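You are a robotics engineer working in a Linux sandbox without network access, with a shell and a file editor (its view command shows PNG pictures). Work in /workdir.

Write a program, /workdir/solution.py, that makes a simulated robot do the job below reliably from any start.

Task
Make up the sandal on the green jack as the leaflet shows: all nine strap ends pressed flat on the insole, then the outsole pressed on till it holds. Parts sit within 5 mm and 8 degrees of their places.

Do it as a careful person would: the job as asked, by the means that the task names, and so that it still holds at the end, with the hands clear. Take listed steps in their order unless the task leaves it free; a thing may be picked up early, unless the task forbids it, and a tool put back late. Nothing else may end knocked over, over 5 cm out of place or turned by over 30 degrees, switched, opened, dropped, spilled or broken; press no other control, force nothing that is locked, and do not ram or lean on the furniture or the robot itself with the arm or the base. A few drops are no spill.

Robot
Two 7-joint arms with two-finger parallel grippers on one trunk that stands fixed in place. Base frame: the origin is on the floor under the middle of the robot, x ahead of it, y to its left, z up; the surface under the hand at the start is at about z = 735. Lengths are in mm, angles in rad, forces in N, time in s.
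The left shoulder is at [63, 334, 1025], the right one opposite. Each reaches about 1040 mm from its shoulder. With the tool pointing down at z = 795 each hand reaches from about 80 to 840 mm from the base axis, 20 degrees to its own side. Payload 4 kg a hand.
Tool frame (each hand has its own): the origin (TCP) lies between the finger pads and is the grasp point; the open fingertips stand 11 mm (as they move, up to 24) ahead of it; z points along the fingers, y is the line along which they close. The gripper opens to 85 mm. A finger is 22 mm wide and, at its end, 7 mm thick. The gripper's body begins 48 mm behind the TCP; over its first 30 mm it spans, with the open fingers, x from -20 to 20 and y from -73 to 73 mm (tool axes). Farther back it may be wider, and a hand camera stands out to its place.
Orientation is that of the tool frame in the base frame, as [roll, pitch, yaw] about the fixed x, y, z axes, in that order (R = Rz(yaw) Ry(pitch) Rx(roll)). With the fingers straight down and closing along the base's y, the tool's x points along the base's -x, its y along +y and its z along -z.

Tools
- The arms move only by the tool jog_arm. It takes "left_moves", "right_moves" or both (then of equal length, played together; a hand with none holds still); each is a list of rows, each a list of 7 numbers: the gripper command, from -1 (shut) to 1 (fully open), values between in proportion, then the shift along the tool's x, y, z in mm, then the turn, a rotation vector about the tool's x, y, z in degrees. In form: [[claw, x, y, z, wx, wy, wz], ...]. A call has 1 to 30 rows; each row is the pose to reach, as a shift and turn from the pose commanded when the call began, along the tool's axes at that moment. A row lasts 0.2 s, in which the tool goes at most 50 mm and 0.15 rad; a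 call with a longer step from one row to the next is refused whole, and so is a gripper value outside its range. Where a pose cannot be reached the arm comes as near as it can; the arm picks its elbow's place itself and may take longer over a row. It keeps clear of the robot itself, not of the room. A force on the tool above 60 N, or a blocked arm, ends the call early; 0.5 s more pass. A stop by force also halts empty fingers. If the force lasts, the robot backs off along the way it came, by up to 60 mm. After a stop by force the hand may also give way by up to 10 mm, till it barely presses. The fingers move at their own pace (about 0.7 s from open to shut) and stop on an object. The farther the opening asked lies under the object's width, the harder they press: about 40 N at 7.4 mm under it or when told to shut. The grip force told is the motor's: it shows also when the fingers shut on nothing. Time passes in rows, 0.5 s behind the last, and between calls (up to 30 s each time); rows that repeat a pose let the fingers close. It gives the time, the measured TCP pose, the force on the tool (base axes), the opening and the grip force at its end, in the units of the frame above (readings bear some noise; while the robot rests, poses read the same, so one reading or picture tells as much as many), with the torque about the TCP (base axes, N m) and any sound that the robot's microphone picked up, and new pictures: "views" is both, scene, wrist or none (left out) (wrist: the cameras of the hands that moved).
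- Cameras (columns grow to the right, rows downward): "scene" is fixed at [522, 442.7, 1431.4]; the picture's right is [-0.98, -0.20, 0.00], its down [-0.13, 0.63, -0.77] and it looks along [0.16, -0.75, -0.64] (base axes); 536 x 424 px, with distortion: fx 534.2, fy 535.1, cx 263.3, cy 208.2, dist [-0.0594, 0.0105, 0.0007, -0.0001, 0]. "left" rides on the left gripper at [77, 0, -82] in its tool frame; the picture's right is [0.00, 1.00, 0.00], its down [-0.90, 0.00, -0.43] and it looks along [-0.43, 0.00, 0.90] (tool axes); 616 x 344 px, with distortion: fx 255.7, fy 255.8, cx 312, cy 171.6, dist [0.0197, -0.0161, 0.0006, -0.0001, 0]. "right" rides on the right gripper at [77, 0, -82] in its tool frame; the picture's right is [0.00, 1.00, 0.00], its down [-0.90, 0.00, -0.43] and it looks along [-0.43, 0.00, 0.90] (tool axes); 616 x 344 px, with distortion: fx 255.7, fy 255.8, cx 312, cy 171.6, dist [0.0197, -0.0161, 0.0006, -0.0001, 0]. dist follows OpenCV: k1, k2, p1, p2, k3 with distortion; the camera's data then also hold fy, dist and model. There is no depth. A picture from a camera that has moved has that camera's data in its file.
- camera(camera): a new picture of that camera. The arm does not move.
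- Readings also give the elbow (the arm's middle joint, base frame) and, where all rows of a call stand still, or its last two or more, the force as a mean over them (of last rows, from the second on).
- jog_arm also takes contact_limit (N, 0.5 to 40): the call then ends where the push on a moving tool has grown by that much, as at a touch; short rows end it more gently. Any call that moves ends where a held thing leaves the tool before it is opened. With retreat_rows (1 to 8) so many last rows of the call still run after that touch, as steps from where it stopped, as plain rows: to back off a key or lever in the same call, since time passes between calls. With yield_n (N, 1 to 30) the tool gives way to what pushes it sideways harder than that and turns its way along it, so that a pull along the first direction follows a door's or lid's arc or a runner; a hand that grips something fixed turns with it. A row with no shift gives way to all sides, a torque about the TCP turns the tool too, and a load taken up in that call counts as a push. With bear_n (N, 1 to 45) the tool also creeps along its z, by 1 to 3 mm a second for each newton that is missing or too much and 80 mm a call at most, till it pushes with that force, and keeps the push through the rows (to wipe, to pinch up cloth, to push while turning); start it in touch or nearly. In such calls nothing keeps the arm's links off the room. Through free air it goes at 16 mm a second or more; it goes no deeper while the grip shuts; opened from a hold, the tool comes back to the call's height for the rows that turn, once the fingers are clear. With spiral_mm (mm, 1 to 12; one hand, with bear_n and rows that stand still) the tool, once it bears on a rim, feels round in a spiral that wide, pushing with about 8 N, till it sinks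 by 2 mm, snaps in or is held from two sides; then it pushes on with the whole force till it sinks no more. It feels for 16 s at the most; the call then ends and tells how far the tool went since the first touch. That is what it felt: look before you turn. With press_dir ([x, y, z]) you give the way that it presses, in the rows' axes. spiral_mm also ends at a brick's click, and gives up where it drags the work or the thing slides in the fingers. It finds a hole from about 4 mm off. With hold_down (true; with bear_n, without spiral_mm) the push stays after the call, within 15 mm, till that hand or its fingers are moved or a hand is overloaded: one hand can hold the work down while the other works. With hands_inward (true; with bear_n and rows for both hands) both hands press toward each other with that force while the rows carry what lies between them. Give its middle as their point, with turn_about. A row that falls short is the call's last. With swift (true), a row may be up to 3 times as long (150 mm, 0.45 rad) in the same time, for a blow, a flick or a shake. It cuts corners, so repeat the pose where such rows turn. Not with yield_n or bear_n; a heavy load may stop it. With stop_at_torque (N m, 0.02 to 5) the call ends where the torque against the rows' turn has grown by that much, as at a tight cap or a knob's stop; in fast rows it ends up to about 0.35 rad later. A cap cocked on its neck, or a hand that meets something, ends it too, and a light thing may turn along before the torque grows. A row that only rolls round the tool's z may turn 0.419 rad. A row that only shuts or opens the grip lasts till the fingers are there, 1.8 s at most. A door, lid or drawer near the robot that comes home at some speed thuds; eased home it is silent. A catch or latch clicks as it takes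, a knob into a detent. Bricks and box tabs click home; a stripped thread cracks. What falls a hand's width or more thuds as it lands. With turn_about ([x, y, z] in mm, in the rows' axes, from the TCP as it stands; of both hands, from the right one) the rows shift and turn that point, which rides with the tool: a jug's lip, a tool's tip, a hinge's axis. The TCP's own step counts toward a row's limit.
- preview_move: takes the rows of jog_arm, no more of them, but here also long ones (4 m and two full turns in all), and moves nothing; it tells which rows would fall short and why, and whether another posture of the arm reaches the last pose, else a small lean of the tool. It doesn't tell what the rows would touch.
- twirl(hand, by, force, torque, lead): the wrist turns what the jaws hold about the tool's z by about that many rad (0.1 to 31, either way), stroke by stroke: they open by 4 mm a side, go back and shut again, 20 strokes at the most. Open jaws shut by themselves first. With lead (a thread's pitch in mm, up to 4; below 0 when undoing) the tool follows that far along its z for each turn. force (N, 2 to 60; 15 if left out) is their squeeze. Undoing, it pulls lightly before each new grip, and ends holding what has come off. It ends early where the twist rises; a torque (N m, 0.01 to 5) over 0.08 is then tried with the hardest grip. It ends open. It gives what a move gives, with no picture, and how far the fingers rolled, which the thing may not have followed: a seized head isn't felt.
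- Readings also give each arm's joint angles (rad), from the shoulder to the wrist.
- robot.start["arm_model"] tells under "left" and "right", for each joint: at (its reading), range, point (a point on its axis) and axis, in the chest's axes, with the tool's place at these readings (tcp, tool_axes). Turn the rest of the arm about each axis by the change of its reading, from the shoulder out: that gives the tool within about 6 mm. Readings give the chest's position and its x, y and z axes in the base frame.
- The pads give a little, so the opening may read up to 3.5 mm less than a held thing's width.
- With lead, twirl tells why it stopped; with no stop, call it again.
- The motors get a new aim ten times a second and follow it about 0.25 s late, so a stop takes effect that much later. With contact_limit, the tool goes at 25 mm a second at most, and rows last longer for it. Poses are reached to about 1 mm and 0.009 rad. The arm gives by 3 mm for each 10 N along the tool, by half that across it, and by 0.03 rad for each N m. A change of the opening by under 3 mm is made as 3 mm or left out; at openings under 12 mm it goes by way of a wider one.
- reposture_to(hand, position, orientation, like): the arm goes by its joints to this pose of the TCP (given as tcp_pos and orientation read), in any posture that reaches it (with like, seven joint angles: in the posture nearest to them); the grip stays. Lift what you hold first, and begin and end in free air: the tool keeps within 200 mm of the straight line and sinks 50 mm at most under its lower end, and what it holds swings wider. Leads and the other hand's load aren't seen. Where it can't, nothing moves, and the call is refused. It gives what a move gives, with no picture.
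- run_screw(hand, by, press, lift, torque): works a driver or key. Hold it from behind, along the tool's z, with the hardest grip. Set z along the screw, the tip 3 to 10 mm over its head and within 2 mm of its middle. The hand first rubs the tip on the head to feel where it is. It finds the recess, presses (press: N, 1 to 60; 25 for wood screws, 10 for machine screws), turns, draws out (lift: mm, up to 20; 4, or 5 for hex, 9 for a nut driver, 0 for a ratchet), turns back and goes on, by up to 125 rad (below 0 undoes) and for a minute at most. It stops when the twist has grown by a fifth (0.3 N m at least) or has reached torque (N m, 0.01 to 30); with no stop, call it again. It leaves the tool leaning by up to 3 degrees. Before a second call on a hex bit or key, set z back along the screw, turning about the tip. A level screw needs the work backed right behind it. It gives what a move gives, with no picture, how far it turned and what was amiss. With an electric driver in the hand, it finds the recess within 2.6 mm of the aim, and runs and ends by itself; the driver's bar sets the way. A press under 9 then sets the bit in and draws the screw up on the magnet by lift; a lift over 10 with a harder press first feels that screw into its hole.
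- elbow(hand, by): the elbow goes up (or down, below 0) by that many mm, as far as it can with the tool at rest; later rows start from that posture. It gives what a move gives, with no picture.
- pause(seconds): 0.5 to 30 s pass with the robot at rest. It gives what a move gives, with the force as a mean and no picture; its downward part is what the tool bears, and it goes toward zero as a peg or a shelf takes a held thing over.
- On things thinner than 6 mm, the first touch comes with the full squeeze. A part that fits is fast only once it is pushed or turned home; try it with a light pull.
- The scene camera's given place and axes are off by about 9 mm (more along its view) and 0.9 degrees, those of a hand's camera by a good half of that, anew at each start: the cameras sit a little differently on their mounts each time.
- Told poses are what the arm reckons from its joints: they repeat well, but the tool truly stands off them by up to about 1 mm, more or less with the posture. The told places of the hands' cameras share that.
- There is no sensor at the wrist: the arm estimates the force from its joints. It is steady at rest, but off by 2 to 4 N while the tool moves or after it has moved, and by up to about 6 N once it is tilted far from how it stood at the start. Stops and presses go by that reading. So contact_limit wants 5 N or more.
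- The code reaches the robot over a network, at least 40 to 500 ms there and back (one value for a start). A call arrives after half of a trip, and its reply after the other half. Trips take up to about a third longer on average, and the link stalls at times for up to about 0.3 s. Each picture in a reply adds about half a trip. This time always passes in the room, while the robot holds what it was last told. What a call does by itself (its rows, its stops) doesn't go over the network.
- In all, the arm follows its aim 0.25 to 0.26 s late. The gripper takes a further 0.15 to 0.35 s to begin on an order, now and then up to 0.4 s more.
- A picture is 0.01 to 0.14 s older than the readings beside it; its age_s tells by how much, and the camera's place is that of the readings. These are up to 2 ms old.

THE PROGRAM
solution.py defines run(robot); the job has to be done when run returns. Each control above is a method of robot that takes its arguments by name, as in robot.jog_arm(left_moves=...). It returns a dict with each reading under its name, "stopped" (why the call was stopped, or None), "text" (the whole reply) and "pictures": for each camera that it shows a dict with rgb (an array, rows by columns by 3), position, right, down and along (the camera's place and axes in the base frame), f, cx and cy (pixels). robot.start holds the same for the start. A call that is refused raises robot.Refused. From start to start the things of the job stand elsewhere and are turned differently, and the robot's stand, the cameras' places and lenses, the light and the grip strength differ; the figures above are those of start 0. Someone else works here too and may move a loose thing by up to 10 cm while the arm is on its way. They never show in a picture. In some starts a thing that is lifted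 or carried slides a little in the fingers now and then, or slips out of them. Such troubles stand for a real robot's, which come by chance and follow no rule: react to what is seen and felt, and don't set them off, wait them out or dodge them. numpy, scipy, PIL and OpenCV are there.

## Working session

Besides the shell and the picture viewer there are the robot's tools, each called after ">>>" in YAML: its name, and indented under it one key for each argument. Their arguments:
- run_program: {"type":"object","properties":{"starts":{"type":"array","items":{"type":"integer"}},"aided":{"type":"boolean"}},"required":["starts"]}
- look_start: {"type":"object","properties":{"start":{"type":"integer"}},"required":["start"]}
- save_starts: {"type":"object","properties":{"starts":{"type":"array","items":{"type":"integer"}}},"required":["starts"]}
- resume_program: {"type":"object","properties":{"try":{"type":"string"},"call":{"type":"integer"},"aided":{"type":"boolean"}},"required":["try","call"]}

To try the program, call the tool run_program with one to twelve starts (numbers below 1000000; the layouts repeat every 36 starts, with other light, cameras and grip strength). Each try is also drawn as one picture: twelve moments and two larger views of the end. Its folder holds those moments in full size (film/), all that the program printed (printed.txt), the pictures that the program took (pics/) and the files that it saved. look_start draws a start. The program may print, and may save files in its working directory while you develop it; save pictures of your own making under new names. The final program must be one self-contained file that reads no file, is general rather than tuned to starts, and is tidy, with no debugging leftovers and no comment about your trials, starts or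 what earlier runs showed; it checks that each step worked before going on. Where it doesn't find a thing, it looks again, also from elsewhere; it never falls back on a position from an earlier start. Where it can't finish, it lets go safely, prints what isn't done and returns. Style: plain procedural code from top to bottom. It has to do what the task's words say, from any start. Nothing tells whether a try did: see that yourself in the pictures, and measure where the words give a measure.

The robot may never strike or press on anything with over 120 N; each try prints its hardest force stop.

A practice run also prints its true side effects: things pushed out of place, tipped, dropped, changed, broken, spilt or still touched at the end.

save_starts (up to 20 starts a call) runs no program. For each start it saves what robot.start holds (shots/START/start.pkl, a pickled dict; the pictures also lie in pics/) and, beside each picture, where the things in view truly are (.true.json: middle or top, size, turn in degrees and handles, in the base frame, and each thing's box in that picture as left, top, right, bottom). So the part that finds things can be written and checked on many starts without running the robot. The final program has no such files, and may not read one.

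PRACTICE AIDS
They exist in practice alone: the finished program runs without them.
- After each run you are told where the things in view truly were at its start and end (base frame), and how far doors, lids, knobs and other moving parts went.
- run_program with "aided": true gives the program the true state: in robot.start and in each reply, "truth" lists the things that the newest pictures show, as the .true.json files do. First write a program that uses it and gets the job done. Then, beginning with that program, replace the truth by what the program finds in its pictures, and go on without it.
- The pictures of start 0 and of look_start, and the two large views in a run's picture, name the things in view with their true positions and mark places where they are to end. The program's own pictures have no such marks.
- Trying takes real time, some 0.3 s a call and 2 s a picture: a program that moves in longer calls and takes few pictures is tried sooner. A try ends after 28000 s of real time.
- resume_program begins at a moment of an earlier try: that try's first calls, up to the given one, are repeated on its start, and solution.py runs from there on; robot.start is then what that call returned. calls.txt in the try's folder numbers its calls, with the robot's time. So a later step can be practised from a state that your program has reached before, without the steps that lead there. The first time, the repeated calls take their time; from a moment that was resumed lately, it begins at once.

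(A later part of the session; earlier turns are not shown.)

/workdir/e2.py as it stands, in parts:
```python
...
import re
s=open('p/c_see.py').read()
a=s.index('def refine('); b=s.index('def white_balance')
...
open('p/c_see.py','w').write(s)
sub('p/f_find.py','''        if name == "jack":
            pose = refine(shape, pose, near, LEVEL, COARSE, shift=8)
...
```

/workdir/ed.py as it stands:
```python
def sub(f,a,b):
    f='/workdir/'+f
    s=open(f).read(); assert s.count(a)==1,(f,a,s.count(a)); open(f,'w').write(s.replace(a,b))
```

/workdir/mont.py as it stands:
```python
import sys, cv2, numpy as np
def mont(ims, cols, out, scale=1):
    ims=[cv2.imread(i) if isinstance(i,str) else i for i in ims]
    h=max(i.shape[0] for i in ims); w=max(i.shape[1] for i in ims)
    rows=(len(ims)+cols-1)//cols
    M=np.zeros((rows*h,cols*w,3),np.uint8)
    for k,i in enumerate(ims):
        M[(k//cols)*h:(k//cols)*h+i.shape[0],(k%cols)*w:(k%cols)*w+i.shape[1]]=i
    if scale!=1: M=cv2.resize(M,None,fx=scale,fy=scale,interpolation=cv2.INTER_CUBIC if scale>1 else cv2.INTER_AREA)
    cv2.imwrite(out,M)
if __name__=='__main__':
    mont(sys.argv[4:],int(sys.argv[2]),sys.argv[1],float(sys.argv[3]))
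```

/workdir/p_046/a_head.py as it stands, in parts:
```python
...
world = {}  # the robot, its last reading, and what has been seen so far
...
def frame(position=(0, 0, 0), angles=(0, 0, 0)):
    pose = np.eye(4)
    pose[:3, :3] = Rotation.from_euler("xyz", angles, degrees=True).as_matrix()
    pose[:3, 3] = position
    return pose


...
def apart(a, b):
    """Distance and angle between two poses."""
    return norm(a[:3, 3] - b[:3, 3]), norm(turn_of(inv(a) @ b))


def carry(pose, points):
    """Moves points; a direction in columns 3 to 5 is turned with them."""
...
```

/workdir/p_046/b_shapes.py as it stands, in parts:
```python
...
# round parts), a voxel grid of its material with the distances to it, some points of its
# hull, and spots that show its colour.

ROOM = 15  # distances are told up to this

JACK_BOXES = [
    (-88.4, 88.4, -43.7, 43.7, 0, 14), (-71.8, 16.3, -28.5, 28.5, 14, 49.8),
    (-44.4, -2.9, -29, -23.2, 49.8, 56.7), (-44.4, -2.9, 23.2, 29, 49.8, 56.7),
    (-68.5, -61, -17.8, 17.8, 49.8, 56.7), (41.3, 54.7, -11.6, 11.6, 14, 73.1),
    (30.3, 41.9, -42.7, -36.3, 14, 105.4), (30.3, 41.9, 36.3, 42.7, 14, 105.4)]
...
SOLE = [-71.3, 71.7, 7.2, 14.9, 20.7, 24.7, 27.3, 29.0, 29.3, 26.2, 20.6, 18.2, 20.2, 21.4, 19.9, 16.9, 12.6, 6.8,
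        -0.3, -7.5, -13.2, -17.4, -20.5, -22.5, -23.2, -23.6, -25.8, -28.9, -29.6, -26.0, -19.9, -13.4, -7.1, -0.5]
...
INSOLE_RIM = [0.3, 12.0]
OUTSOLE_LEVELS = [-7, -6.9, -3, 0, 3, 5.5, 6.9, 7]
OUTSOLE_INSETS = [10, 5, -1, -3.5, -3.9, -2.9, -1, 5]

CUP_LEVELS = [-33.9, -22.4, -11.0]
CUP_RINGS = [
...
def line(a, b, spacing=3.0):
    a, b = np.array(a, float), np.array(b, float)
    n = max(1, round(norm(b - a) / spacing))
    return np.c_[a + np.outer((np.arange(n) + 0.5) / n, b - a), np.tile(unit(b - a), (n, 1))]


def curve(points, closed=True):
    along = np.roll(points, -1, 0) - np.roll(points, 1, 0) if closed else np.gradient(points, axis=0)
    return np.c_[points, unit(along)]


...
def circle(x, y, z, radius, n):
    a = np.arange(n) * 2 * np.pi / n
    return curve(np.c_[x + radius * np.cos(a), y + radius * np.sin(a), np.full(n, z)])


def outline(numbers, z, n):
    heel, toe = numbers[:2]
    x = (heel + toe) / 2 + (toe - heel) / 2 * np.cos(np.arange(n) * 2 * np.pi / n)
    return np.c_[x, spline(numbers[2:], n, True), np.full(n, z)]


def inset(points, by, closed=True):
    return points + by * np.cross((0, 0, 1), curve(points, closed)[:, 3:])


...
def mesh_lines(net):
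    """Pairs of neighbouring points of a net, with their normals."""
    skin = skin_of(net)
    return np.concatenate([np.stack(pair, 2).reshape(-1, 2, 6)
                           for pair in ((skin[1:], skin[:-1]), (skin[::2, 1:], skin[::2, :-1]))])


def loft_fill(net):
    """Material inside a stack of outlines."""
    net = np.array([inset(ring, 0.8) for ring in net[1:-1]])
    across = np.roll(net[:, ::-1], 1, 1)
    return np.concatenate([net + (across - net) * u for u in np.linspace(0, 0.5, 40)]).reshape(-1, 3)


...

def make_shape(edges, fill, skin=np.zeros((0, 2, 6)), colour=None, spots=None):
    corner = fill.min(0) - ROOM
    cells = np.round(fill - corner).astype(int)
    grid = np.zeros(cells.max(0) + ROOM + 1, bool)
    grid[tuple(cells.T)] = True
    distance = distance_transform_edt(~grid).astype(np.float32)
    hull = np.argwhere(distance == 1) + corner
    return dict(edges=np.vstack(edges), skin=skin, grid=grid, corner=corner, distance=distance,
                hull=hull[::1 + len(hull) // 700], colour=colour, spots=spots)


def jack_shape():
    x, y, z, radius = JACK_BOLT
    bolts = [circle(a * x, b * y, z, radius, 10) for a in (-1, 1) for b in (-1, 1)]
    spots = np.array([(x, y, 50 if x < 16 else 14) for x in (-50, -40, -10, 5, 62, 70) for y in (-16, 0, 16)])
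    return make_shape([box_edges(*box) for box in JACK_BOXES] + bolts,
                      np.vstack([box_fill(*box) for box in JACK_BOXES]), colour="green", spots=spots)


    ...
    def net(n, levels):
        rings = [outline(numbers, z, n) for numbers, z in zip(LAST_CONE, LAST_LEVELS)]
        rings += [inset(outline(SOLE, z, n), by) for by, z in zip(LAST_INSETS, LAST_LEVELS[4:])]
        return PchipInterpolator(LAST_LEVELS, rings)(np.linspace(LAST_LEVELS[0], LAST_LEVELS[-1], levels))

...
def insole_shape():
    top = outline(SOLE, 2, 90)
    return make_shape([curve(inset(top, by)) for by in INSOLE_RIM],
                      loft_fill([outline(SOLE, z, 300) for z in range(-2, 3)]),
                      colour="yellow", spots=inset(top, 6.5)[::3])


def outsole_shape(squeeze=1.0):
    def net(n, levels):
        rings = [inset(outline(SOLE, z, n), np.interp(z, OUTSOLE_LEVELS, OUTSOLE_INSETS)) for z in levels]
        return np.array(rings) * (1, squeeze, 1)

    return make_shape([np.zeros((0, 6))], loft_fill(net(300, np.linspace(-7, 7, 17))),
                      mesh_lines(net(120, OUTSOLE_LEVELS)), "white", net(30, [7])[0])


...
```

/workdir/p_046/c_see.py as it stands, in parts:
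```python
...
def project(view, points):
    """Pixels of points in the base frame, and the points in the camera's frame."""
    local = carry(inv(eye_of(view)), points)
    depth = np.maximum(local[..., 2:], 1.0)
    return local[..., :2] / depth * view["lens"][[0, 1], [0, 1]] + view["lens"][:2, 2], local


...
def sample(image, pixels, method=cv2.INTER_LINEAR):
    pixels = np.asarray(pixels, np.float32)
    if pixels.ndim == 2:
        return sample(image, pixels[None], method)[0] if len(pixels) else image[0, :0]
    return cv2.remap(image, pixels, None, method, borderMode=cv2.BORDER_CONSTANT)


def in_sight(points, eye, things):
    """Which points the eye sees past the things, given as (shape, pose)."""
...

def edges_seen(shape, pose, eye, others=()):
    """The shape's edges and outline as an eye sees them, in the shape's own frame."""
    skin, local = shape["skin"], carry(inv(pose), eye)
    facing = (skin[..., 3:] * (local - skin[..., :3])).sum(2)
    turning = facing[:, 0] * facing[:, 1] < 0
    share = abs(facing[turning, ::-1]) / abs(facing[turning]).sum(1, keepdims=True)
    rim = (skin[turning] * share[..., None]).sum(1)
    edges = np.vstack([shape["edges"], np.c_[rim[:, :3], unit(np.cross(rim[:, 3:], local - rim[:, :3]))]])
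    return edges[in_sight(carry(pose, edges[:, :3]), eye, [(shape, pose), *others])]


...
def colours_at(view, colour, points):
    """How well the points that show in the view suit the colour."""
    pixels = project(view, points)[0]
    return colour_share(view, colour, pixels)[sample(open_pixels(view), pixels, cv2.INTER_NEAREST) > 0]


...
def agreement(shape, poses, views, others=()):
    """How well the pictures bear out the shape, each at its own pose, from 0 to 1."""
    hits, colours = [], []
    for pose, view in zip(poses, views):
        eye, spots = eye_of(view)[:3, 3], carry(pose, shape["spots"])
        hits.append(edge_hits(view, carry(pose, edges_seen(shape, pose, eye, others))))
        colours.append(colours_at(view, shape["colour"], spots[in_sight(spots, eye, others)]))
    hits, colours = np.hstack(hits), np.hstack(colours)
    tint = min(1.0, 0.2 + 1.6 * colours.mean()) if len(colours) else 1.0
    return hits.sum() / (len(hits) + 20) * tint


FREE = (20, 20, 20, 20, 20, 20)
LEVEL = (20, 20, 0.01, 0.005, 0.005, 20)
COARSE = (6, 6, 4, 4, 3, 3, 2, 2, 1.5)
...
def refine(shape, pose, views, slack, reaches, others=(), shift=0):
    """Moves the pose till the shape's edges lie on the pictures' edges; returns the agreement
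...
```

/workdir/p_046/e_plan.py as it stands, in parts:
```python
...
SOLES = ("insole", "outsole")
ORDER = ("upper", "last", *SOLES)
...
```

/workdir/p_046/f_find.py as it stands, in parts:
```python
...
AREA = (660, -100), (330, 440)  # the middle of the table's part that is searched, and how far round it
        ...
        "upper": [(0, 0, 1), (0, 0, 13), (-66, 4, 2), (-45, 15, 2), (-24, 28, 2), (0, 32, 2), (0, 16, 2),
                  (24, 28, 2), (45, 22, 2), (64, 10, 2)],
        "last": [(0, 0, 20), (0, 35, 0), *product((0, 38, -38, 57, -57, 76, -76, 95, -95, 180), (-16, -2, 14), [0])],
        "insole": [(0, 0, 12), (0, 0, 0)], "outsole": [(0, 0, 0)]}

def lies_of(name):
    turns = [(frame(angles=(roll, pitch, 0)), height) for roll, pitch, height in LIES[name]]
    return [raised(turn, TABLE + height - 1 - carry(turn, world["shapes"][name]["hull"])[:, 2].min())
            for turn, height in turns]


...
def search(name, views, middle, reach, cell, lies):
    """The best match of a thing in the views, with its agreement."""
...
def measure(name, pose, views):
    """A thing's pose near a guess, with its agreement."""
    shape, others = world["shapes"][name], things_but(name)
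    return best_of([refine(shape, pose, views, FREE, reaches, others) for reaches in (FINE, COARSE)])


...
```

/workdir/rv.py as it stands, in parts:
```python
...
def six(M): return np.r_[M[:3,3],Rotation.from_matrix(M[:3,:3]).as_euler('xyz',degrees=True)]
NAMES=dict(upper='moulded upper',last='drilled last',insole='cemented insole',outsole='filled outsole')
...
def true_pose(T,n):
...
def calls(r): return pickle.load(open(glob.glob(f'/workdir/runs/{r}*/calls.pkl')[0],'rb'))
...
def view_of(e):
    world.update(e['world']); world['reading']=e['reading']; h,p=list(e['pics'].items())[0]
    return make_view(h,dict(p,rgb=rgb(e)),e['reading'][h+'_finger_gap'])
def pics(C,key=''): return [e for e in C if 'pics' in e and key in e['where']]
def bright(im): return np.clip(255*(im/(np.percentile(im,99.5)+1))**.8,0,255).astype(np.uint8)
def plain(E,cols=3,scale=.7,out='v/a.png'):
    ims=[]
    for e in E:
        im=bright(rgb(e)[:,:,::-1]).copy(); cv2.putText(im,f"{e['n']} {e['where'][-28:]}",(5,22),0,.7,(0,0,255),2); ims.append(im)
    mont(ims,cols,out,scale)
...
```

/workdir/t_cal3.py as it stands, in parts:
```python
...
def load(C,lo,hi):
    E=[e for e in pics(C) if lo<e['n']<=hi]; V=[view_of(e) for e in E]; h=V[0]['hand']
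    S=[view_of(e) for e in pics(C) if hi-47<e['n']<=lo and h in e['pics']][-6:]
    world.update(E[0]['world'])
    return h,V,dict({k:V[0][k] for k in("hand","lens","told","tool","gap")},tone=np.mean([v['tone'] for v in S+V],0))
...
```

>>> run_program:
  starts: [3027,3029,3031,3026]
  aided: true

```text
start 3027: the program ran to its end; ended at 231 s after 105 calls; force stops 0; side effects: none; picture: runs/048_start3027/film.png
truly, at the start (base frame, mm): moulded upper middle [444.0, -80.0, 769.0], turned -15.0 degrees; drilled last middle [531.0, -241.0, 786.0], turned 23.0 degrees; cemented insole middle [741.0, -267.0, 749.0], turned -51.0 degrees; filled outsole middle [785.0, -11.0, 742.0], turned 94.0 degrees; peg block middle [510.0, -251.0, 753.0], turned 23.0 degrees; sixth strap end middle [476.0, -121.0, 810.0], turned to 125.0 degrees (shut 0.0, open 125.0); seventh strap end middle [451.0, -119.0, 810.0], turned to 125.0 degrees (shut 0.0, open 125.0); second strap end middle [486.0, -52.0, 810.0], turned to 125.0 degrees (shut 0.0, open 125.0); third strap end middle [509.0, -63.0, 810.0], turned to 125.0 degrees (shut 0.0, open 125.0); fifth strap end middle [500.0, -113.0, 810.0], turned to 125.0 degrees (shut 0.0, open 125.0); first strap end middle [464.0, -46.0, 810.0], turned to 125.0 degrees (shut 0.0, open 125.0); fourth strap end middle [521.0, -91.0, 810.0], turned to 125.0 degrees (shut 0.0, open 125.0); ninth strap end middle [428.0, -41.0, 811.0], turned to 125.0 degrees (shut 0.0, open 125.0); eighth strap end middle [411.0, -103.0, 811.0], turned to 125.0 degrees (shut 0.0, open 125.0); left footbed middle [616.0, -412.0, 750.0], turned 6.0 degrees; rib rest middle [616.0, -412.0, 741.0], turned 6.0 degrees
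truly, at the end (base frame, mm): moulded upper middle [444.0, -80.0, 769.0], turned -15.0 degrees; drilled last middle [531.0, -241.0, 786.0], turned 23.0 degrees; cemented insole middle [633.0, 98.0, 737.0], turned -83.0 degrees; filled outsole middle [785.0, -11.0, 742.0], turned 94.0 degrees; polishing cloth middle [534.0, 323.0, 755.0], its own corners [[501.0, 438.0, 738.0], [531.0, 340.0, 736.0], [635.0, 225.0, 736.0], [484.0, 358.0, 748.0]], 20% lying open; wax stick middle [648.0, 536.0, 764.0], turned -84.0 degrees; left tread sole middle [626.0, -511.0, 742.0], turned 6.0 degrees; left footbed middle [616.0, -412.0, 750.0], turned 6.0 degrees; small punch middle [306.0, 834.0, 765.0], turned -84.0 degrees; rib rest middle [616.0, -412.0, 741.0], turned 6.0 degrees; small punch middle [349.0, 838.0, 765.0], turned -84.0 degrees; cream jar middle [642.0, 606.0, 755.0], turned 96.0 degrees; peg block middle [510.0, -251.0, 753.0], turned 23.0 degrees; medium punch middle [393.0, 842.0, 765.0], turned -84.0 degrees; shoe brush middle [632.0, 705.0, 752.0], turned -84.0 degrees; punch rack middle [326.0, 856.0, 746.0], turned -84.0 degrees
truly, parts that move: sixth strap end turns from 0 (shut) to 125 (open) degrees: 125 at the start, 125 to 125 on the way, 125 at the end; seventh strap end turns from 0 (shut) to 125 (open) degrees: 125 at the start, 125 to 125 on the way, 125 at the end; second strap end turns from 0 (shut) to 125 (open) degrees: 125 at the start, 125 to 125 on the way, 125 at the end; third strap end turns from 0 (shut) to 125 (open) degrees: 125 at the start, 125 to 125 on the way, 125 at the end; fifth strap end turns from 0 (shut) to 125 (open) degrees: 125 at the start, 125 to 125 on the way, 125 at the end; first strap end turns from 0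 (shut) to 125 (open) degrees: 125 at the start, 125 to 125 on the way, 125 at the end; fourth strap end turns from 0 (shut) to 125 (open) degrees: 125 at the start, 125 to 125 on the way, 125 at the end; ninth strap end turns from 0 (shut) to 125 (open) degrees: 125 at the start, 125 to 125 on the way, 125 at the end

start 3029: the program ran to its end; ended at 244 s after 106 calls; force stops 0; side effects: none; picture: runs/048_start3029/film.png
truly, at the start (base frame, mm): moulded upper middle [533.0, 36.0, 765.0], turned 11.0 degrees; drilled last middle [526.0, -292.0, 786.0], turned 1.0 degrees; cemented insole middle [681.0, -358.0, 749.0], turned -67.0 degrees; filled outsole middle [770.0, -103.0, 742.0], turned -86.0 degrees; eighth strap end middle [504.0, 58.0, 810.0], turned to 125.0 degrees (shut 0.0, open 125.0); seventh strap end middle [547.0, 64.0, 812.0], turned to 125.0 degrees (shut 0.0, open 125.0); sixth strap end middle [571.0, 70.0, 806.0], turned to 125.0 degrees (shut 0.0, open 125.0); fifth strap end middle [590.0, 79.0, 792.0], turned to 125.0 degrees (shut 0.0, open 125.0); ninth strap end middle [497.0, 80.0, 750.0], turned to 125.0 degrees (shut 0.0, open 125.0); first strap end middle [532.0, 88.0, 744.0], turned to 123.2 degrees (shut 0.0, open 125.0); fourth strap end middle [601.0, 91.0, 767.0], turned to 125.0 degrees (shut 0.0, open 125.0); second strap end middle [554.0, 93.0, 743.0], turned to 125.0 degrees (shut 0.0, open 125.0); third strap end middle [579.0, 96.0, 745.0], turned to 125.0 degrees (shut 0.0, open 125.0); toe rest middle [539.0, -44.0, 753.0], turned 24.0 degrees; peg block middle [503.0, -293.0, 753.0], turned 1.0 degrees; polishing cloth middle [592.0, 236.0, 755.0], its own corners [[577.0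, 355.0, 738.0], [592.0, 253.0, 736.0], [677.0, 124.0, 736.0], [548.0, 278.0, 748.0]], 20% lying open
truly, at the end (base frame, mm): moulded upper middle [533.0, 36.0, 765.0], turned 11.0 degrees; drilled last middle [526.0, -292.0, 786.0], turned 1.0 degrees; cemented insole middle [765.0, -326.0, 737.0], turned -112.0 degrees; filled outsole middle [770.0, -103.0, 742.0], turned -86.0 degrees; left footbed middle [561.0, -503.0, 750.0], turned -3.0 degrees; rib rest middle [560.0, -503.0, 741.0], turned -3.0 degrees; left tread sole middle [555.0, -603.0, 742.0], turned -3.0 degrees; peg block middle [503.0, -293.0, 753.0], turned 1.0 degrees; left toe strap middle [690.0, -505.0, 759.0], turned -3.0 degrees
truly, parts that move: eighth strap end turns from 0 (shut) to 125 (open) degrees: 125 at the start, 125 to 125 on the way, 125 at the end; seventh strap end turns from 0 (shut) to 125 (open) degrees: 125 at the start, 125 to 125 on the way, 125 at the end; sixth strap end turns from 0 (shut) to 125 (open) degrees: 125 at the start, 125 to 125 on the way, 125 at the end; fifth strap end turns from 0 (shut) to 125 (open) degrees: 125 at the start, 125 to 125 on the way, 125 at the end; ninth strap end turns from 0 (shut) to 125 (open) degrees: 125 at the start, 125 to 125 on the way, 125 at the end; first strap end turns from 0 (shut) to 125 (open) degrees: 123.2 at the start, 123.2 to 123.2 on the way, 123.2 at the end; fourth strap end turns from 0 (shut) to 125 (open) degrees: 125 at the start, 125 to 125 on the way, 125 at the end; second strap end turns from 0 (shut) to 125 (open) degrees: 125 at the start, 125 to 125 on the way, 125 at the end

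start 3031: the program ran to its end; ended at 233 s after 107 calls; force stops 0; side effects: none; picture: runs/048_start3031/film.png
truly, at the start (base frame, mm): moulded upper middle [586.0, 19.0, 769.0], turned -18.0 degrees; drilled last middle [590.0, -352.0, 786.0], turned -24.0 degrees; cemented insole middle [745.0, -393.0, 749.0], turned -98.0 degrees; filled outsole middle [753.0, -89.0, 742.0], turned -81.0 degrees; ninth strap end middle [572.0, 59.0, 811.0], turned to 125.0 degrees (shut 0.0, open 125.0); eighth strap end middle [552.0, -2.0, 811.0], turned to 125.0 degrees (shut 0.0, open 125.0); first strap end middle [608.0, 52.0, 810.0], turned to 125.0 degrees (shut 0.0, open 125.0); seventh strap end middle [592.0, -19.0, 810.0], turned to 125.0 degrees (shut 0.0, open 125.0); second strap end middle [630.0, 45.0, 810.0], turned to 125.0 degrees (shut 0.0, open 125.0); sixth strap end middle [617.0, -23.0, 810.0], turned to 125.0 degrees (shut 0.0, open 125.0); third strap end middle [652.0, 33.0, 810.0], turned to 125.0 degrees (shut 0.0, open 125.0); fifth strap end middle [641.0, -16.0, 810.0], turned to 125.0 degrees (shut 0.0, open 125.0); fourth strap end middle [663.0, 4.0, 810.0], turned to 125.0 degrees (shut 0.0, open 125.0); left footbed middle [554.0, -502.0, 750.0], turned -4.0 degrees; rib rest middle [554.0, -501.0, 741.0], turned -4.0 degrees; peg block middle [568.0, -343.0, 753.0], turned -24.0 degrees
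truly, at the end (base frame, mm): moulded upper middle [586.0, 19.0, 769.0], turned -18.0 degrees; drilled last middle [590.0, -352.0, 786.0], turned -24.0 degrees; cemented insole middle [486.0, -201.0, 743.0], turned -92.0 degrees; filled outsole middle [753.0, -89.0, 742.0], turned -81.0 degrees; left footbed middle [554.0, -502.0, 750.0], turned -4.0 degrees; rib rest middle [554.0, -501.0, 741.0], turned -4.0 degrees; left tread sole middle [547.0, -601.0, 742.0], turned -4.0 degrees; peg block middle [568.0, -343.0, 753.0], turned -24.0 degrees; left toe strap middle [684.0, -506.0, 759.0], turned -4.0 degrees
truly, parts that move: ninth strap end turns from 0 (shut) to 125 (open) degrees: 125 at the start, 125 to 125 on the way, 125 at the end; eighth strap end turns from 0 (shut) to 125 (open) degrees: 125 at the start, 125 to 125 on the way, 125 at the end; first strap end turns from 0 (shut) to 125 (open) degrees: 125 at the start, 125 to 125 on the way, 125 at the end; seventh strap end turns from 0 (shut) to 125 (open) degrees: 125 at the start, 125 to 125 on the way, 125 at the end; second strap end turns from 0 (shut) to 125 (open) degrees: 125 at the start, 125 to 125 on the way, 125 at the end; sixth strap end turns from 0 (shut) to 125 (open) degrees: 125 at the start, 125 to 125 on the way, 125 at the end; third strap end turns from 0 (shut) to 125 (open) degrees: 125 at the start, 125 to 125 on the way, 125 at the end; fifth strap end turns from 0 (shut) to 125 (open) degrees: 125 at the start, 125 to 125 on the way, 125 at the end

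start 3026: the program ran to its end; ended at 244 s after 109 calls; force stops 0; side effects: none; picture: runs/048_start3026/film.png
truly, at the start (base frame, mm): moulded upper middle [534.0, 167.0, 769.0], turned -92.0 degrees; drilled last middle [574.0, -201.0, 786.0], turned -15.0 degrees; cemented insole middle [775.0, -104.0, 749.0], turned -98.0 degrees; filled outsole middle [708.0, 145.0, 742.0], turned -101.0 degrees; eighth strap end middle [504.0, 194.0, 811.0], turned to 125.0 degrees (shut 0.0, open 125.0); seventh strap end middle [499.0, 151.0, 810.0], turned to 125.0 degrees (shut 0.0, open 125.0); ninth strap end middle [569.0, 192.0, 811.0], turned to 125.0 degrees (shut 0.0, open 125.0); sixth strap end middle [503.0, 126.0, 810.0], turned to 125.0 degrees (shut 0.0, open 125.0); first strap end middle [572.0, 155.0, 810.0], turned to 125.0 degrees (shut 0.0, open 125.0); second strap end middle [572.0, 132.0, 810.0], turned to 125.0 degrees (shut 0.0, open 125.0); fifth strap end middle [516.0, 104.0, 810.0], turned to 125.0 degrees (shut 0.0, open 125.0); third strap end middle [567.0, 108.0, 810.0], turned to 125.0 degrees (shut 0.0, open 125.0); fourth strap end middle [542.0, 89.0, 810.0], turned to 125.0 degrees (shut 0.0, open 125.0); toe rest middle [553.0, 103.0, 753.0], turned 25.0 degrees; polishing cloth middle [486.0, 398.0, 755.0], its own corners [[438.0, 508.0, 738.0], [480.0, 414.0, 736.0], [598.0, 314.0, 736.0], [432.0, 426.0, 748.0]], 20% lying open; peg block middle [551.0, -196.0, 753.0], turned -15.0 degrees
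truly, at the end (base frame, mm): moulded upper middle [534.0, 167.0, 769.0], turned -92.0 degrees; drilled last middle [574.0, -201.0, 787.0], turned -15.0 degrees; cemented insole middle [406.0, -183.0, 737.0], turned -13.0 degrees; filled outsole middle [708.0, 145.0, 742.0], turned -101.0 degrees; polishing cloth middle [486.0, 398.0, 755.0], its own corners [[438.0, 508.0, 738.0], [480.0, 414.0, 736.0], [598.0, 314.0, 736.0], [432.0, 426.0, 748.0]], 20% lying open; wax stick middle [572.0, 624.0, 764.0], turned -77.0 degrees; cream jar middle [557.0, 692.0, 755.0], turned 103.0 degrees; eighth strap end middle [504.0, 194.0, 811.0], turned to 125.0 degrees (shut 0.0, open 125.0); shoe brush middle [534.0, 789.0, 752.0], turned -77.0 degrees; ninth strap end middle [569.0, 192.0, 811.0], turned to 125.0 degrees (shut 0.0, open 125.0)
truly, parts that move: eighth strap end turns from 0 (shut) to 125 (open) degrees: 125 at the start, 125 to 125 on the way, 125 at the end; seventh strap end turns from 0 (shut) to 125 (open) degrees: 125 at the start, 125 to 125 on the way, 125 at the end; ninth strap end turns from 0 (shut) to 125 (open) degrees: 125 at the start, 125 to 125 on the way, 125 at the end; sixth strap end turns from 0 (shut) to 125 (open) degrees: 125 at the start, 125 to 125 on the way, 125 at the end; first strap end turns from 0 (shut) to 125 (open) degrees: 125 at the start, 125 to 125 on the way, 125 at the end; second strap end turns from 0 (shut) to 125 (open) degrees: 125 at the start, 125 to 125 on the way, 125 at the end; fifth strap end turns from 0 (shut) to 125 (open) degrees: 125 at the start, 125 to 125 on the way, 125 at the end; third strap end turns from 0 (shut) to 125 (open) degrees: 125 at the start, 125 to 125 on the way, 125 at the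 end
```

```bash
cd /workdir && grep -h -e TUMBLE -e "left the" -e "grip " runs/048*/log.txt | cut -c1-170; cat > t.py <<'E'
from rv import *
E=[]
for s in (3027,3029,3031,3026):
    P=pics(calls(f'048_start{s}'),'close_views')
    E+=[P[-1]]; print(P[-1]['truth']['cemented insole'])
plain(E,2,.9)
E
python t.py
```

```text
61 150s grip insole left True score 0.84 gap 47.3 38.9 roll -0 pitch -40 yaw 18 flip 0 cost 10.0
65 155s TUMBLE insole [ 494.5 -191.7  979.5 -179.6   43.4    5.7]
60 148s grip insole left True score 0.78 gap 46.1 44.3 roll -0 pitch -40 yaw 18 flip 0 cost 9.2
64 153s TUMBLE insole [ 639.5   20.2  965.6 -146.1   39.9  -38. ]
60 154s grip insole right True score 0.44 gap 42.9 37.2 roll 0 pitch 40 yaw -0 flip 0 cost 9.0
64 159s TUMBLE insole [ 585.1 -285.2  988.8  134.6  -33.6  -52.9]
60 140s grip insole right True score 0.83 gap 43.6 43.0 roll -0 pitch -40 yaw 6 flip 0 cost 8.4
64 145s TUMBLE insole [ 554.5 -240.7  958.   167.6   50.5  -69.9]
{'name': 'cemented insole', 'centre': [633.0, 98.0, 737.0], 'size': [143.0, 59.0, 4.0], 'yaw': -83.0, 'tilt': 180, 'foot_top_z': [735.0, 739.0]}
{'name': 'cemented insole', 'centre': [765.0, -326.0, 737.0], 'size': [143.0, 59.0, 4.0], 'yaw': -112.0, 'tilt': 0, 'foot_top_z': [735.0, 739.0]}
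{'name': 'cemented insole', 'centre': [486.0, -201.0, 743.0], 'size': [143.0, 59.0, 4.0], 'yaw': -92.0, 'tilt': 166, 'foot_top_z': [732.0, 755.0]}
{'name': 'cemented insole', 'centre': [406.0, -183.0, 737.0], 'size': [143.0, 59.0, 4.0], 'yaw': -13.0, 'tilt': 180, 'foot_top_z': [735.0, 739.0]}
```

View /workdir/v/a.png

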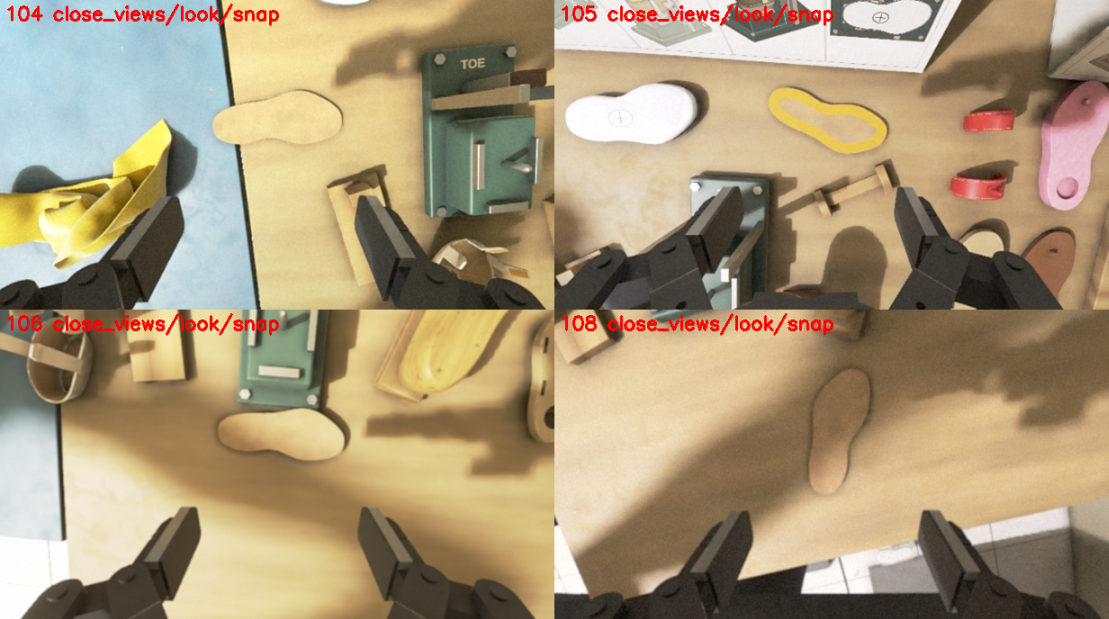

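```bash
cd /workdir && cat > t.py <<'E'
from rv import *
P=pics(calls('047_start3034'),'close_views')[-6:-3]
V=[view_of(e) for e in P]; T=true_pose(P[-1]['truth'],'outsole')@frame(angles=(180,0,0)); print(six(T))
s,Q=refine(world['shapes']['outsole'],T,V,LEVEL,COARSE); print(s,six(Q))
print((lambda r:(r[0],six(r[1])))(refine(world['shapes']['outsole'],T,V,FREE,COARSE)))
ims=[]
for z in (-4,-7):
  for v in V:
    xs=np.arange(-80,80,.25); ys=np.arange(-40,40,.25)
    G=np.stack(np.meshgrid(xs,ys,[z]),-1)[:,:,0]
    im=sample(v['tone'],project(v,carry(Q,G))[0],cv2.INTER_CUBIC)[:,:,::-1]; im=bright((im/12)**2).copy()
    for x in range(-80,80,10):
        for y in range(-40,40,10): cv2.circle(im,((x+80)*4,(y+40)*4),1,(0,0,255) if x and y else (255,0,0),-1)
    for p in outline(SOLE,0,90): cv2.circle(im,(int((p[0]+80)*4),int((p[1]+40)*4)),1,(255,0,255),-1)
    ims.append(im)
cv2.imwrite('v/a.png',np.hstack([np.vstack(ims[:3]),np.vstack(ims[3:])]))
E
python t.py
```

```text
[750. -16. 742. 180.   0. 110.]
0.5777075614059374 [750.3 -16.7 742.  180.    0.  110.2]
(np.float64(0.9022911434686451), array([749.6, -16.3, 747.4, 178.8,   0.1, 109.9]))
```

View /workdir/v/a.png

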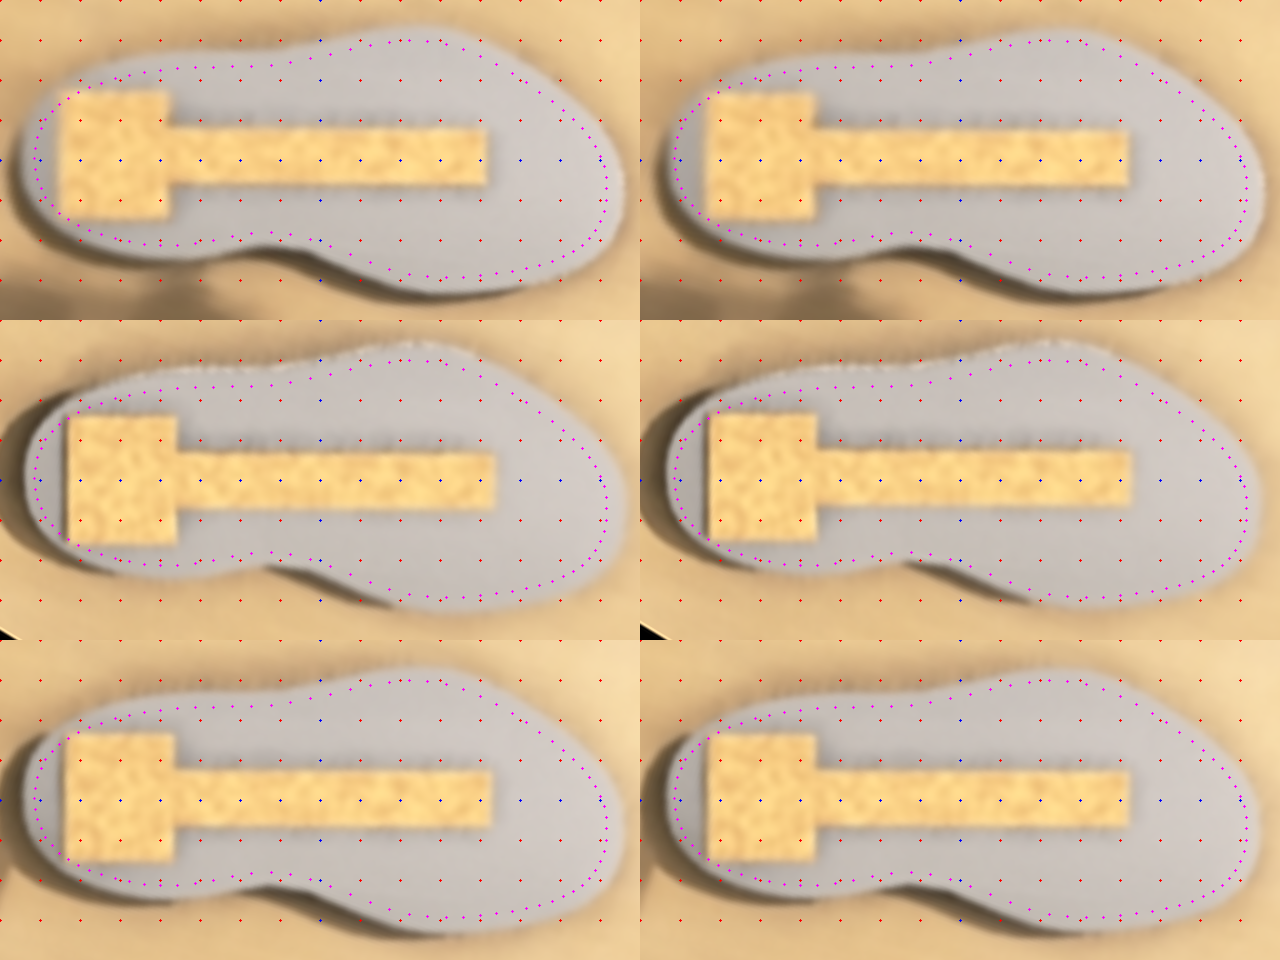

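```bash
cd /workdir && python - <<'E'
from ed import sub
sub('p/b_shapes.py','''# hull, and spots that show its colour.''','''# hull, and spots that show its colour. A sole's underside has edges and a colour of its own.''')
sub('p/b_shapes.py','''OUTSOLE_INSETS = [10, 5, -1, -3.5, -3.9, -2.9, -1, 5]
''','''OUTSOLE_INSETS = [10, 5, -1, -3.5, -3.9, -2.9, -1, 5]
FILLER = [(-63.5, -16.5), (-36, -16.5), (-36, -7.7), (42, -7.7), (42, 6.5), (-36, 6.5), (-36, 15), (-63.5, 15)]
''')
sub('p/b_shapes.py','''ROOM = 15  # distances are told up to this
''','''ROOM = 15  # distances are told up to this
NO_SKIN = np.zeros((0, 2, 6))
''')
sub('p/b_shapes.py','''def make_shape(edges, fill, skin=np.zeros((0, 2, 6)), colour=None, spots=None):''','''def make_shape(edges, fill, skin, colour, spots, underside=None):''')
sub('p/b_shapes.py','''colour=colour, spots=spots)


def jack''','''colour=colour, spots=spots, underside=underside or {})


def jack''')
sub('p/b_shapes.py','''for box in JACK_BOXES]), colour="green", spots=spots)''','''for box in JACK_BOXES]), NO_SKIN, "green", spots)''')
sub('p/b_shapes.py','''    return make_shape([curve(inset(top, by)) for by in INSOLE_RIM],
                      loft_fill([outline(SOLE, z, 300) for z in range(-2, 3)]),
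                      colour="yellow", spots=inset(top, 6.5)[::3])''','''    return make_shape([curve(inset(top, by)) for by in INSOLE_RIM],
                      loft_fill([outline(SOLE, z, 300) for z in range(-2, 3)]), NO_SKIN, "yellow", inset(top, 6.5)[::3],
                      dict(edges=curve(outline(SOLE, -2, 150)), colour="wood"))''')
sub('p/b_shapes.py','''    return make_shape([np.zeros((0, 6))], loft_fill(net(300, np.linspace(-7, 7, 17))),
                      mesh_lines(net(120, OUTSOLE_LEVELS)), "white", net(30, [7])[0])''','''    rim = curve(inset(outline(SOLE, -4, 120), -3.7) * (1, squeeze, 1))
    filler = [line((*a, -7), (*b, -7), 4) for a, b in zip(FILLER, np.roll(FILLER, 1, 0))]
    return make_shape([np.zeros((0, 6))], loft_fill(net(300, np.linspace(-7, 7, 17))),
                      mesh_lines(net(120, OUTSOLE_LEVELS)), "white", net(30, [7])[0],
                      dict(edges=np.vstack([rim, *filler]), skin=NO_SKIN))''')
sub('p/c_see.py','''def edges_seen(shape, pose, eye, others=()):
    """The shape's edges and outline as an eye sees them, in the shape's own frame."""
''','''def side_seen(shape, pose, eye):
    return dict(shape, **shape["underside"]) if carry(inv(pose), eye)[2] < 0 else shape


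def edges_seen(shape, pose, eye, others=()):
    """The shape's edges and outline as an eye sees them, in the shape's own frame."""
    shape = side_seen(shape, pose, eye)
''')
sub('p/c_see.py','''colours.append(colours_at(view, shape["colour"], spots[in_sight(spots, eye, others)]))''','''colours.append(colours_at(view, side_seen(shape, pose, eye)["colour"], spots[in_sight(spots, eye, others)]))''')
sub('p/f_find.py','''(24, 28, 2), (45, 22, 2), (64, 10, 2)],''','''(24, 28, 2), (45, 22, 2), (64, 10, 2), *product(range(90, 271, 30), (-15, 15), [2]), (180, 0, 0)],''')
sub('p/f_find.py','''        "insole": [(0, 0, 12), (0, 0, 0)], "outsole": [(0, 0, 0)]}''','''        "insole": [(0, 0, 12), *product((0, 180), (0, -12, 12), [0]), *product((-18, 18, -162, 162), [0], [0])],
        "outsole": [*product((0, 180), (0, -12, 12), [0]), *product((-18, 18, -162, 162), [0], [0])]}''')
E
cat > t_drop.py <<'E'
from rv import *
import sys
jobs=[(f'047_start{s}',n,k) for s in (3027,3029,3031,3033,3034) for n,k in (('insole',-9),('outsole',-6),('upper',-3))]+[(f'048_start{s}','insole',-3) for s in (3027,3029,3031,3026)]
for r,n,k in jobs[int(sys.argv[1])::2]:
    C=calls(r); P=pics(C,'close_views')[k:][:3]; S=[view_of(e) for e in pics(C,'survey')[-12:]]
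    V=[view_of(e) for e in P]; T=true_pose(P[-1]['truth'],n); t=P[-1]['truth'][NAMES[n]]
    for m in ORDER:
        if m!=n and m!='last': world['poses'].pop(m,None)
    def f(x): return '%.2f d %.1f tilt %3.0f yaw %4.0f'%(x[0],norm(x[1][:3,3]-T[:3,3]),np.degrees(np.arccos(x[1][2,2])),six(x[1])[5])
    t0=time.time(); g=search(n,S,*AREA,3,lies_of(n)); t1=time.time()
    l=measure(n,search(n,V,T[:2,3]+(30,-20),(130,130),2,lies_of(n))[1],V)
    print(r,n[:4],'tilt',t['tilt'],'yaw',t['yaw'],'| global',f(g),'| local',f(l),six(l[1])[3:5],'%.0f %.0fs'%(t1-t0,time.time()-t1),flush=True)
E
export OMP_NUM_THREADS=1 OPENBLAS_NUM_THREADS=1; python t_drop.py 0 > a.txt & python t_drop.py 1 > b.txt; wait; sort -k2 a.txt b.txt
```

```text
048_start3029 inso tilt 0 yaw -112.0 | global 0.92 d 2.0 tilt   1 yaw -112 | local 0.92 d 1.4 tilt   1 yaw -112 [ 1.  -0.3] 3 1s
047_start3027 inso tilt 0 yaw -42.0 | global 0.91 d 0.8 tilt   1 yaw  -41 | local 0.90 d 0.6 tilt   0 yaw  -41 [-0.4 -0.2] 3 1s
047_start3029 inso tilt 0 yaw -59.0 | global 0.87 d 1.5 tilt   1 yaw  -59 | local 0.86 d 0.9 tilt   0 yaw  -59 [-0.4  0.1] 3 1s
047_start3033 inso tilt 15 yaw -82.0 | global 0.91 d 1.1 tilt  14 yaw  -82 | local 0.90 d 0.7 tilt  15 yaw  -81 [15.3 -2.2] 2 1s
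048_start3031 inso tilt 166 yaw -92.0 | global 0.92 d 1.3 tilt 167 yaw  -92 | local 0.91 d 1.0 tilt 166 yaw  -92 [-165.9   -1.4] 3 1s
047_start3034 inso tilt 17 yaw -89.0 | global 0.91 d 0.8 tilt  16 yaw  -89 | local 0.89 d 0.4 tilt  17 yaw  -89 [17.4 -1. ] 2 1s
047_start3031 inso tilt 18 yaw -95.0 | global 0.85 d 1.8 tilt  16 yaw  -95 | local 0.86 d 0.9 tilt  18 yaw  -95 [17.6 -1.9] 2 1s
048_start3026 inso tilt 180 yaw -13.0 | global 0.74 d 2.8 tilt 179 yaw  -13 | local 0.81 d 2.1 tilt 179 yaw  -13 [179.6   0.4] 2 1s
048_start3027 inso tilt 180 yaw -83.0 | global 0.82 d 2.1 tilt 177 yaw  -83 | local 0.87 d 1.8 tilt 174 yaw  -83 [174.3   0.5] 2 1s
047_start3033 outs tilt 0 yaw -84.0 | global 0.93 d 1.3 tilt   1 yaw  -83 | local 0.93 d 0.6 tilt   2 yaw  -83 [-1.7 -0.2] 2 1s
047_start3029 outs tilt 13 yaw 146.0 | global 0.90 d 1.0 tilt  13 yaw  146 | local 0.91 d 0.6 tilt  13 yaw  146 [13.2 -1.2] 2 1s
047_start3027 outs tilt 169 yaw 121.0 | global 0.84 d 1.3 tilt 167 yaw  121 | local 0.84 d 1.2 tilt 167 yaw  121 [-168.6   -6.1] 3 1s
047_start3034 outs tilt 180 yaw 110.0 | global 0.85 d 0.9 tilt 178 yaw  110 | local 0.88 d 0.7 tilt 179 yaw  110 [-178.6   -0.3] 2 1s
047_start3031 outs tilt 22 yaw -98.0 | global 0.89 d 1.1 tilt  24 yaw  -97 | local 0.88 d 0.7 tilt  23 yaw  -98 [22.6 -2.4] 3 1s
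047_start3033 uppe tilt 129 yaw 151.0 | global 0.48 d 2.4 tilt 123 yaw  151 | local 0.57 d 0.7 tilt 127 yaw  151 [-127.4    8.4] 8 4s
047_start3031 uppe tilt 65 yaw -70.0 | global 0.46 d 0.9 tilt  65 yaw  -70 | local 0.49 d 1.2 tilt  66 yaw  -69 [-65.6   2.4] 8 4s
047_start3029 uppe tilt 66 yaw -148.0 | global 0.54 d 0.8 tilt  65 yaw -149 | local 0.55 d 0.4 tilt  65 yaw -148 [65.1  8.6] 8 4s
047_start3034 uppe tilt 66 yaw 104.0 | global 0.50 d 1.5 tilt  66 yaw  104 | local 0.52 d 1.2 tilt  66 yaw  104 [65.7 10. ] 9 4s
047_start3027 uppe tilt 68 yaw -17.0 | global 0.53 d 1.2 tilt  67 yaw  -17 | local 0.57 d 0.5 tilt  67 yaw  -17 [-66.9   2.4] 9 4s
```

```bash
cd /workdir && cat > t_false.py <<'E'
from rv import *
import sys
R=sorted(glob.glob('runs/045_*')+glob.glob('runs/042_*'))
for r in R[int(sys.argv[1])::2]:
    r=r[5:]; C=calls(r); E=pics(C,'survey')[:12]; S=[view_of(e) for e in E]
    e=pics(C,'close_views')[0]; view_of(e); W=dict(world['poses']); out=r[9:]
    for n in SOLES:
        L=lies_of(n)
        g=search(n,S,*AREA,3,L); f=search(n,S,*AREA,3,[l for l in L if l[2,2]<0])
        out+=' | %s %.2f d %.0f false %.2f d %3.0f z %.0f'%(n[0],g[0],apart(g[1],W[n])[0],f[0],apart(f[1],W[n])[0],f[1][2,3])
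    print(out,flush=True)
E
export OMP_NUM_THREADS=1 OPENBLAS_NUM_THREADS=1; python t_false.py 0 > a.txt & python t_false.py 1 > b.txt; wait; sort a.txt b.txt; python - <<'E'
import json,glob
S={}
for f in glob.glob('/workdir/shots/*/pics/*.true.json'):
    d=json.load(open(f))
    for t in (d if isinstance(d,list) else d.get('things',d)):
        if t.get('size'): S[t['name']]=(t['size'],t['centre'][2])
for k,v in S.items():
    if any(w in k for w in ('sole','bed','rest','block')): print(k,v)
E
```

```text
2031 | i 0.93 d 0 false 0.49 d 273 z 745 | o 0.94 d 0 false 0.55 d 536 z 744
2032 | i 0.93 d 1 false 0.49 d   2 z 749 | o 0.93 d 1 false 0.54 d 462 z 751
2033 | i 0.92 d 2 false 0.54 d 285 z 746 | o 0.93 d 1 false 0.59 d 450 z 750
2034 | i 0.93 d 3 false 0.49 d   9 z 745 | o 0.94 d 2 false 0.56 d 456 z 749
2034 | i 0.93 d 3 false 0.51 d   8 z 744 | o 0.93 d 2 false 0.55 d 456 z 749
2035 | i 0.89 d 0 false 0.43 d 281 z 747 | o 0.93 d 0 false 0.53 d 478 z 751
2036 | i 0.91 d 0 false 0.42 d  11 z 744 | o 0.79 d 0 false 0.34 d  14 z 742
2037 | i 0.91 d 1 false 0.47 d   7 z 746 | o 0.85 d 2 false 0.46 d 482 z 751
2038 | i 0.92 d 0 false 0.53 d   6 z 745 | o 0.91 d 0 false 0.58 d 513 z 749
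2039 | i 0.91 d 1 false 0.43 d 257 z 745 | o 0.93 d 1 false 0.49 d 464 z 749
2040 | i 0.90 d 0 false 0.51 d   6 z 745 | o 0.93 d 0 false 0.50 d 465 z 748
2041 | i 0.93 d 0 false 0.54 d   6 z 747 | o 0.93 d 0 false 0.50 d 486 z 748
2044 | i 0.93 d 0 false 0.52 d   6 z 746 | o 0.93 d 0 false 0.55 d 452 z 749
2046 | i 0.86 d 0 false 0.51 d   6 z 745 | o 0.92 d 0 false 0.48 d 471 z 750
2048 | i 0.90 d 0 false 0.53 d   4 z 746 | o 0.92 d 0 false 0.44 d 478 z 748
2050 | i 0.94 d 0 false 0.58 d   6 z 746 | o 0.90 d 0 false 0.43 d 470 z 744
cemented insole ([143.0, 59.0, 4.0], 749.0)
filled outsole ([151.0, 67.0, 14.0], 742.0)
toe rest ([125.0, 56.0, 36.0], 753.0)
peg block ([85.0, 50.0, 36.0], 753.0)
left footbed ([151.0, 67.0, 7.0], 750.0)
rib rest ([85.0, 36.0, 12.0], 741.0)
left tread sole ([151.0, 67.0, 14.0], 742.0)Traceback (most recent call last):
  File "/workdir/t_false.py", line 6, in <module>
    e=pics(C,'close_views')[0]; view_of(e); W=dict(world['poses']); out=r[9:]
      ~~~~~~~~~~~~~~~~~~~~~^^^
IndexError: list index out of range
```

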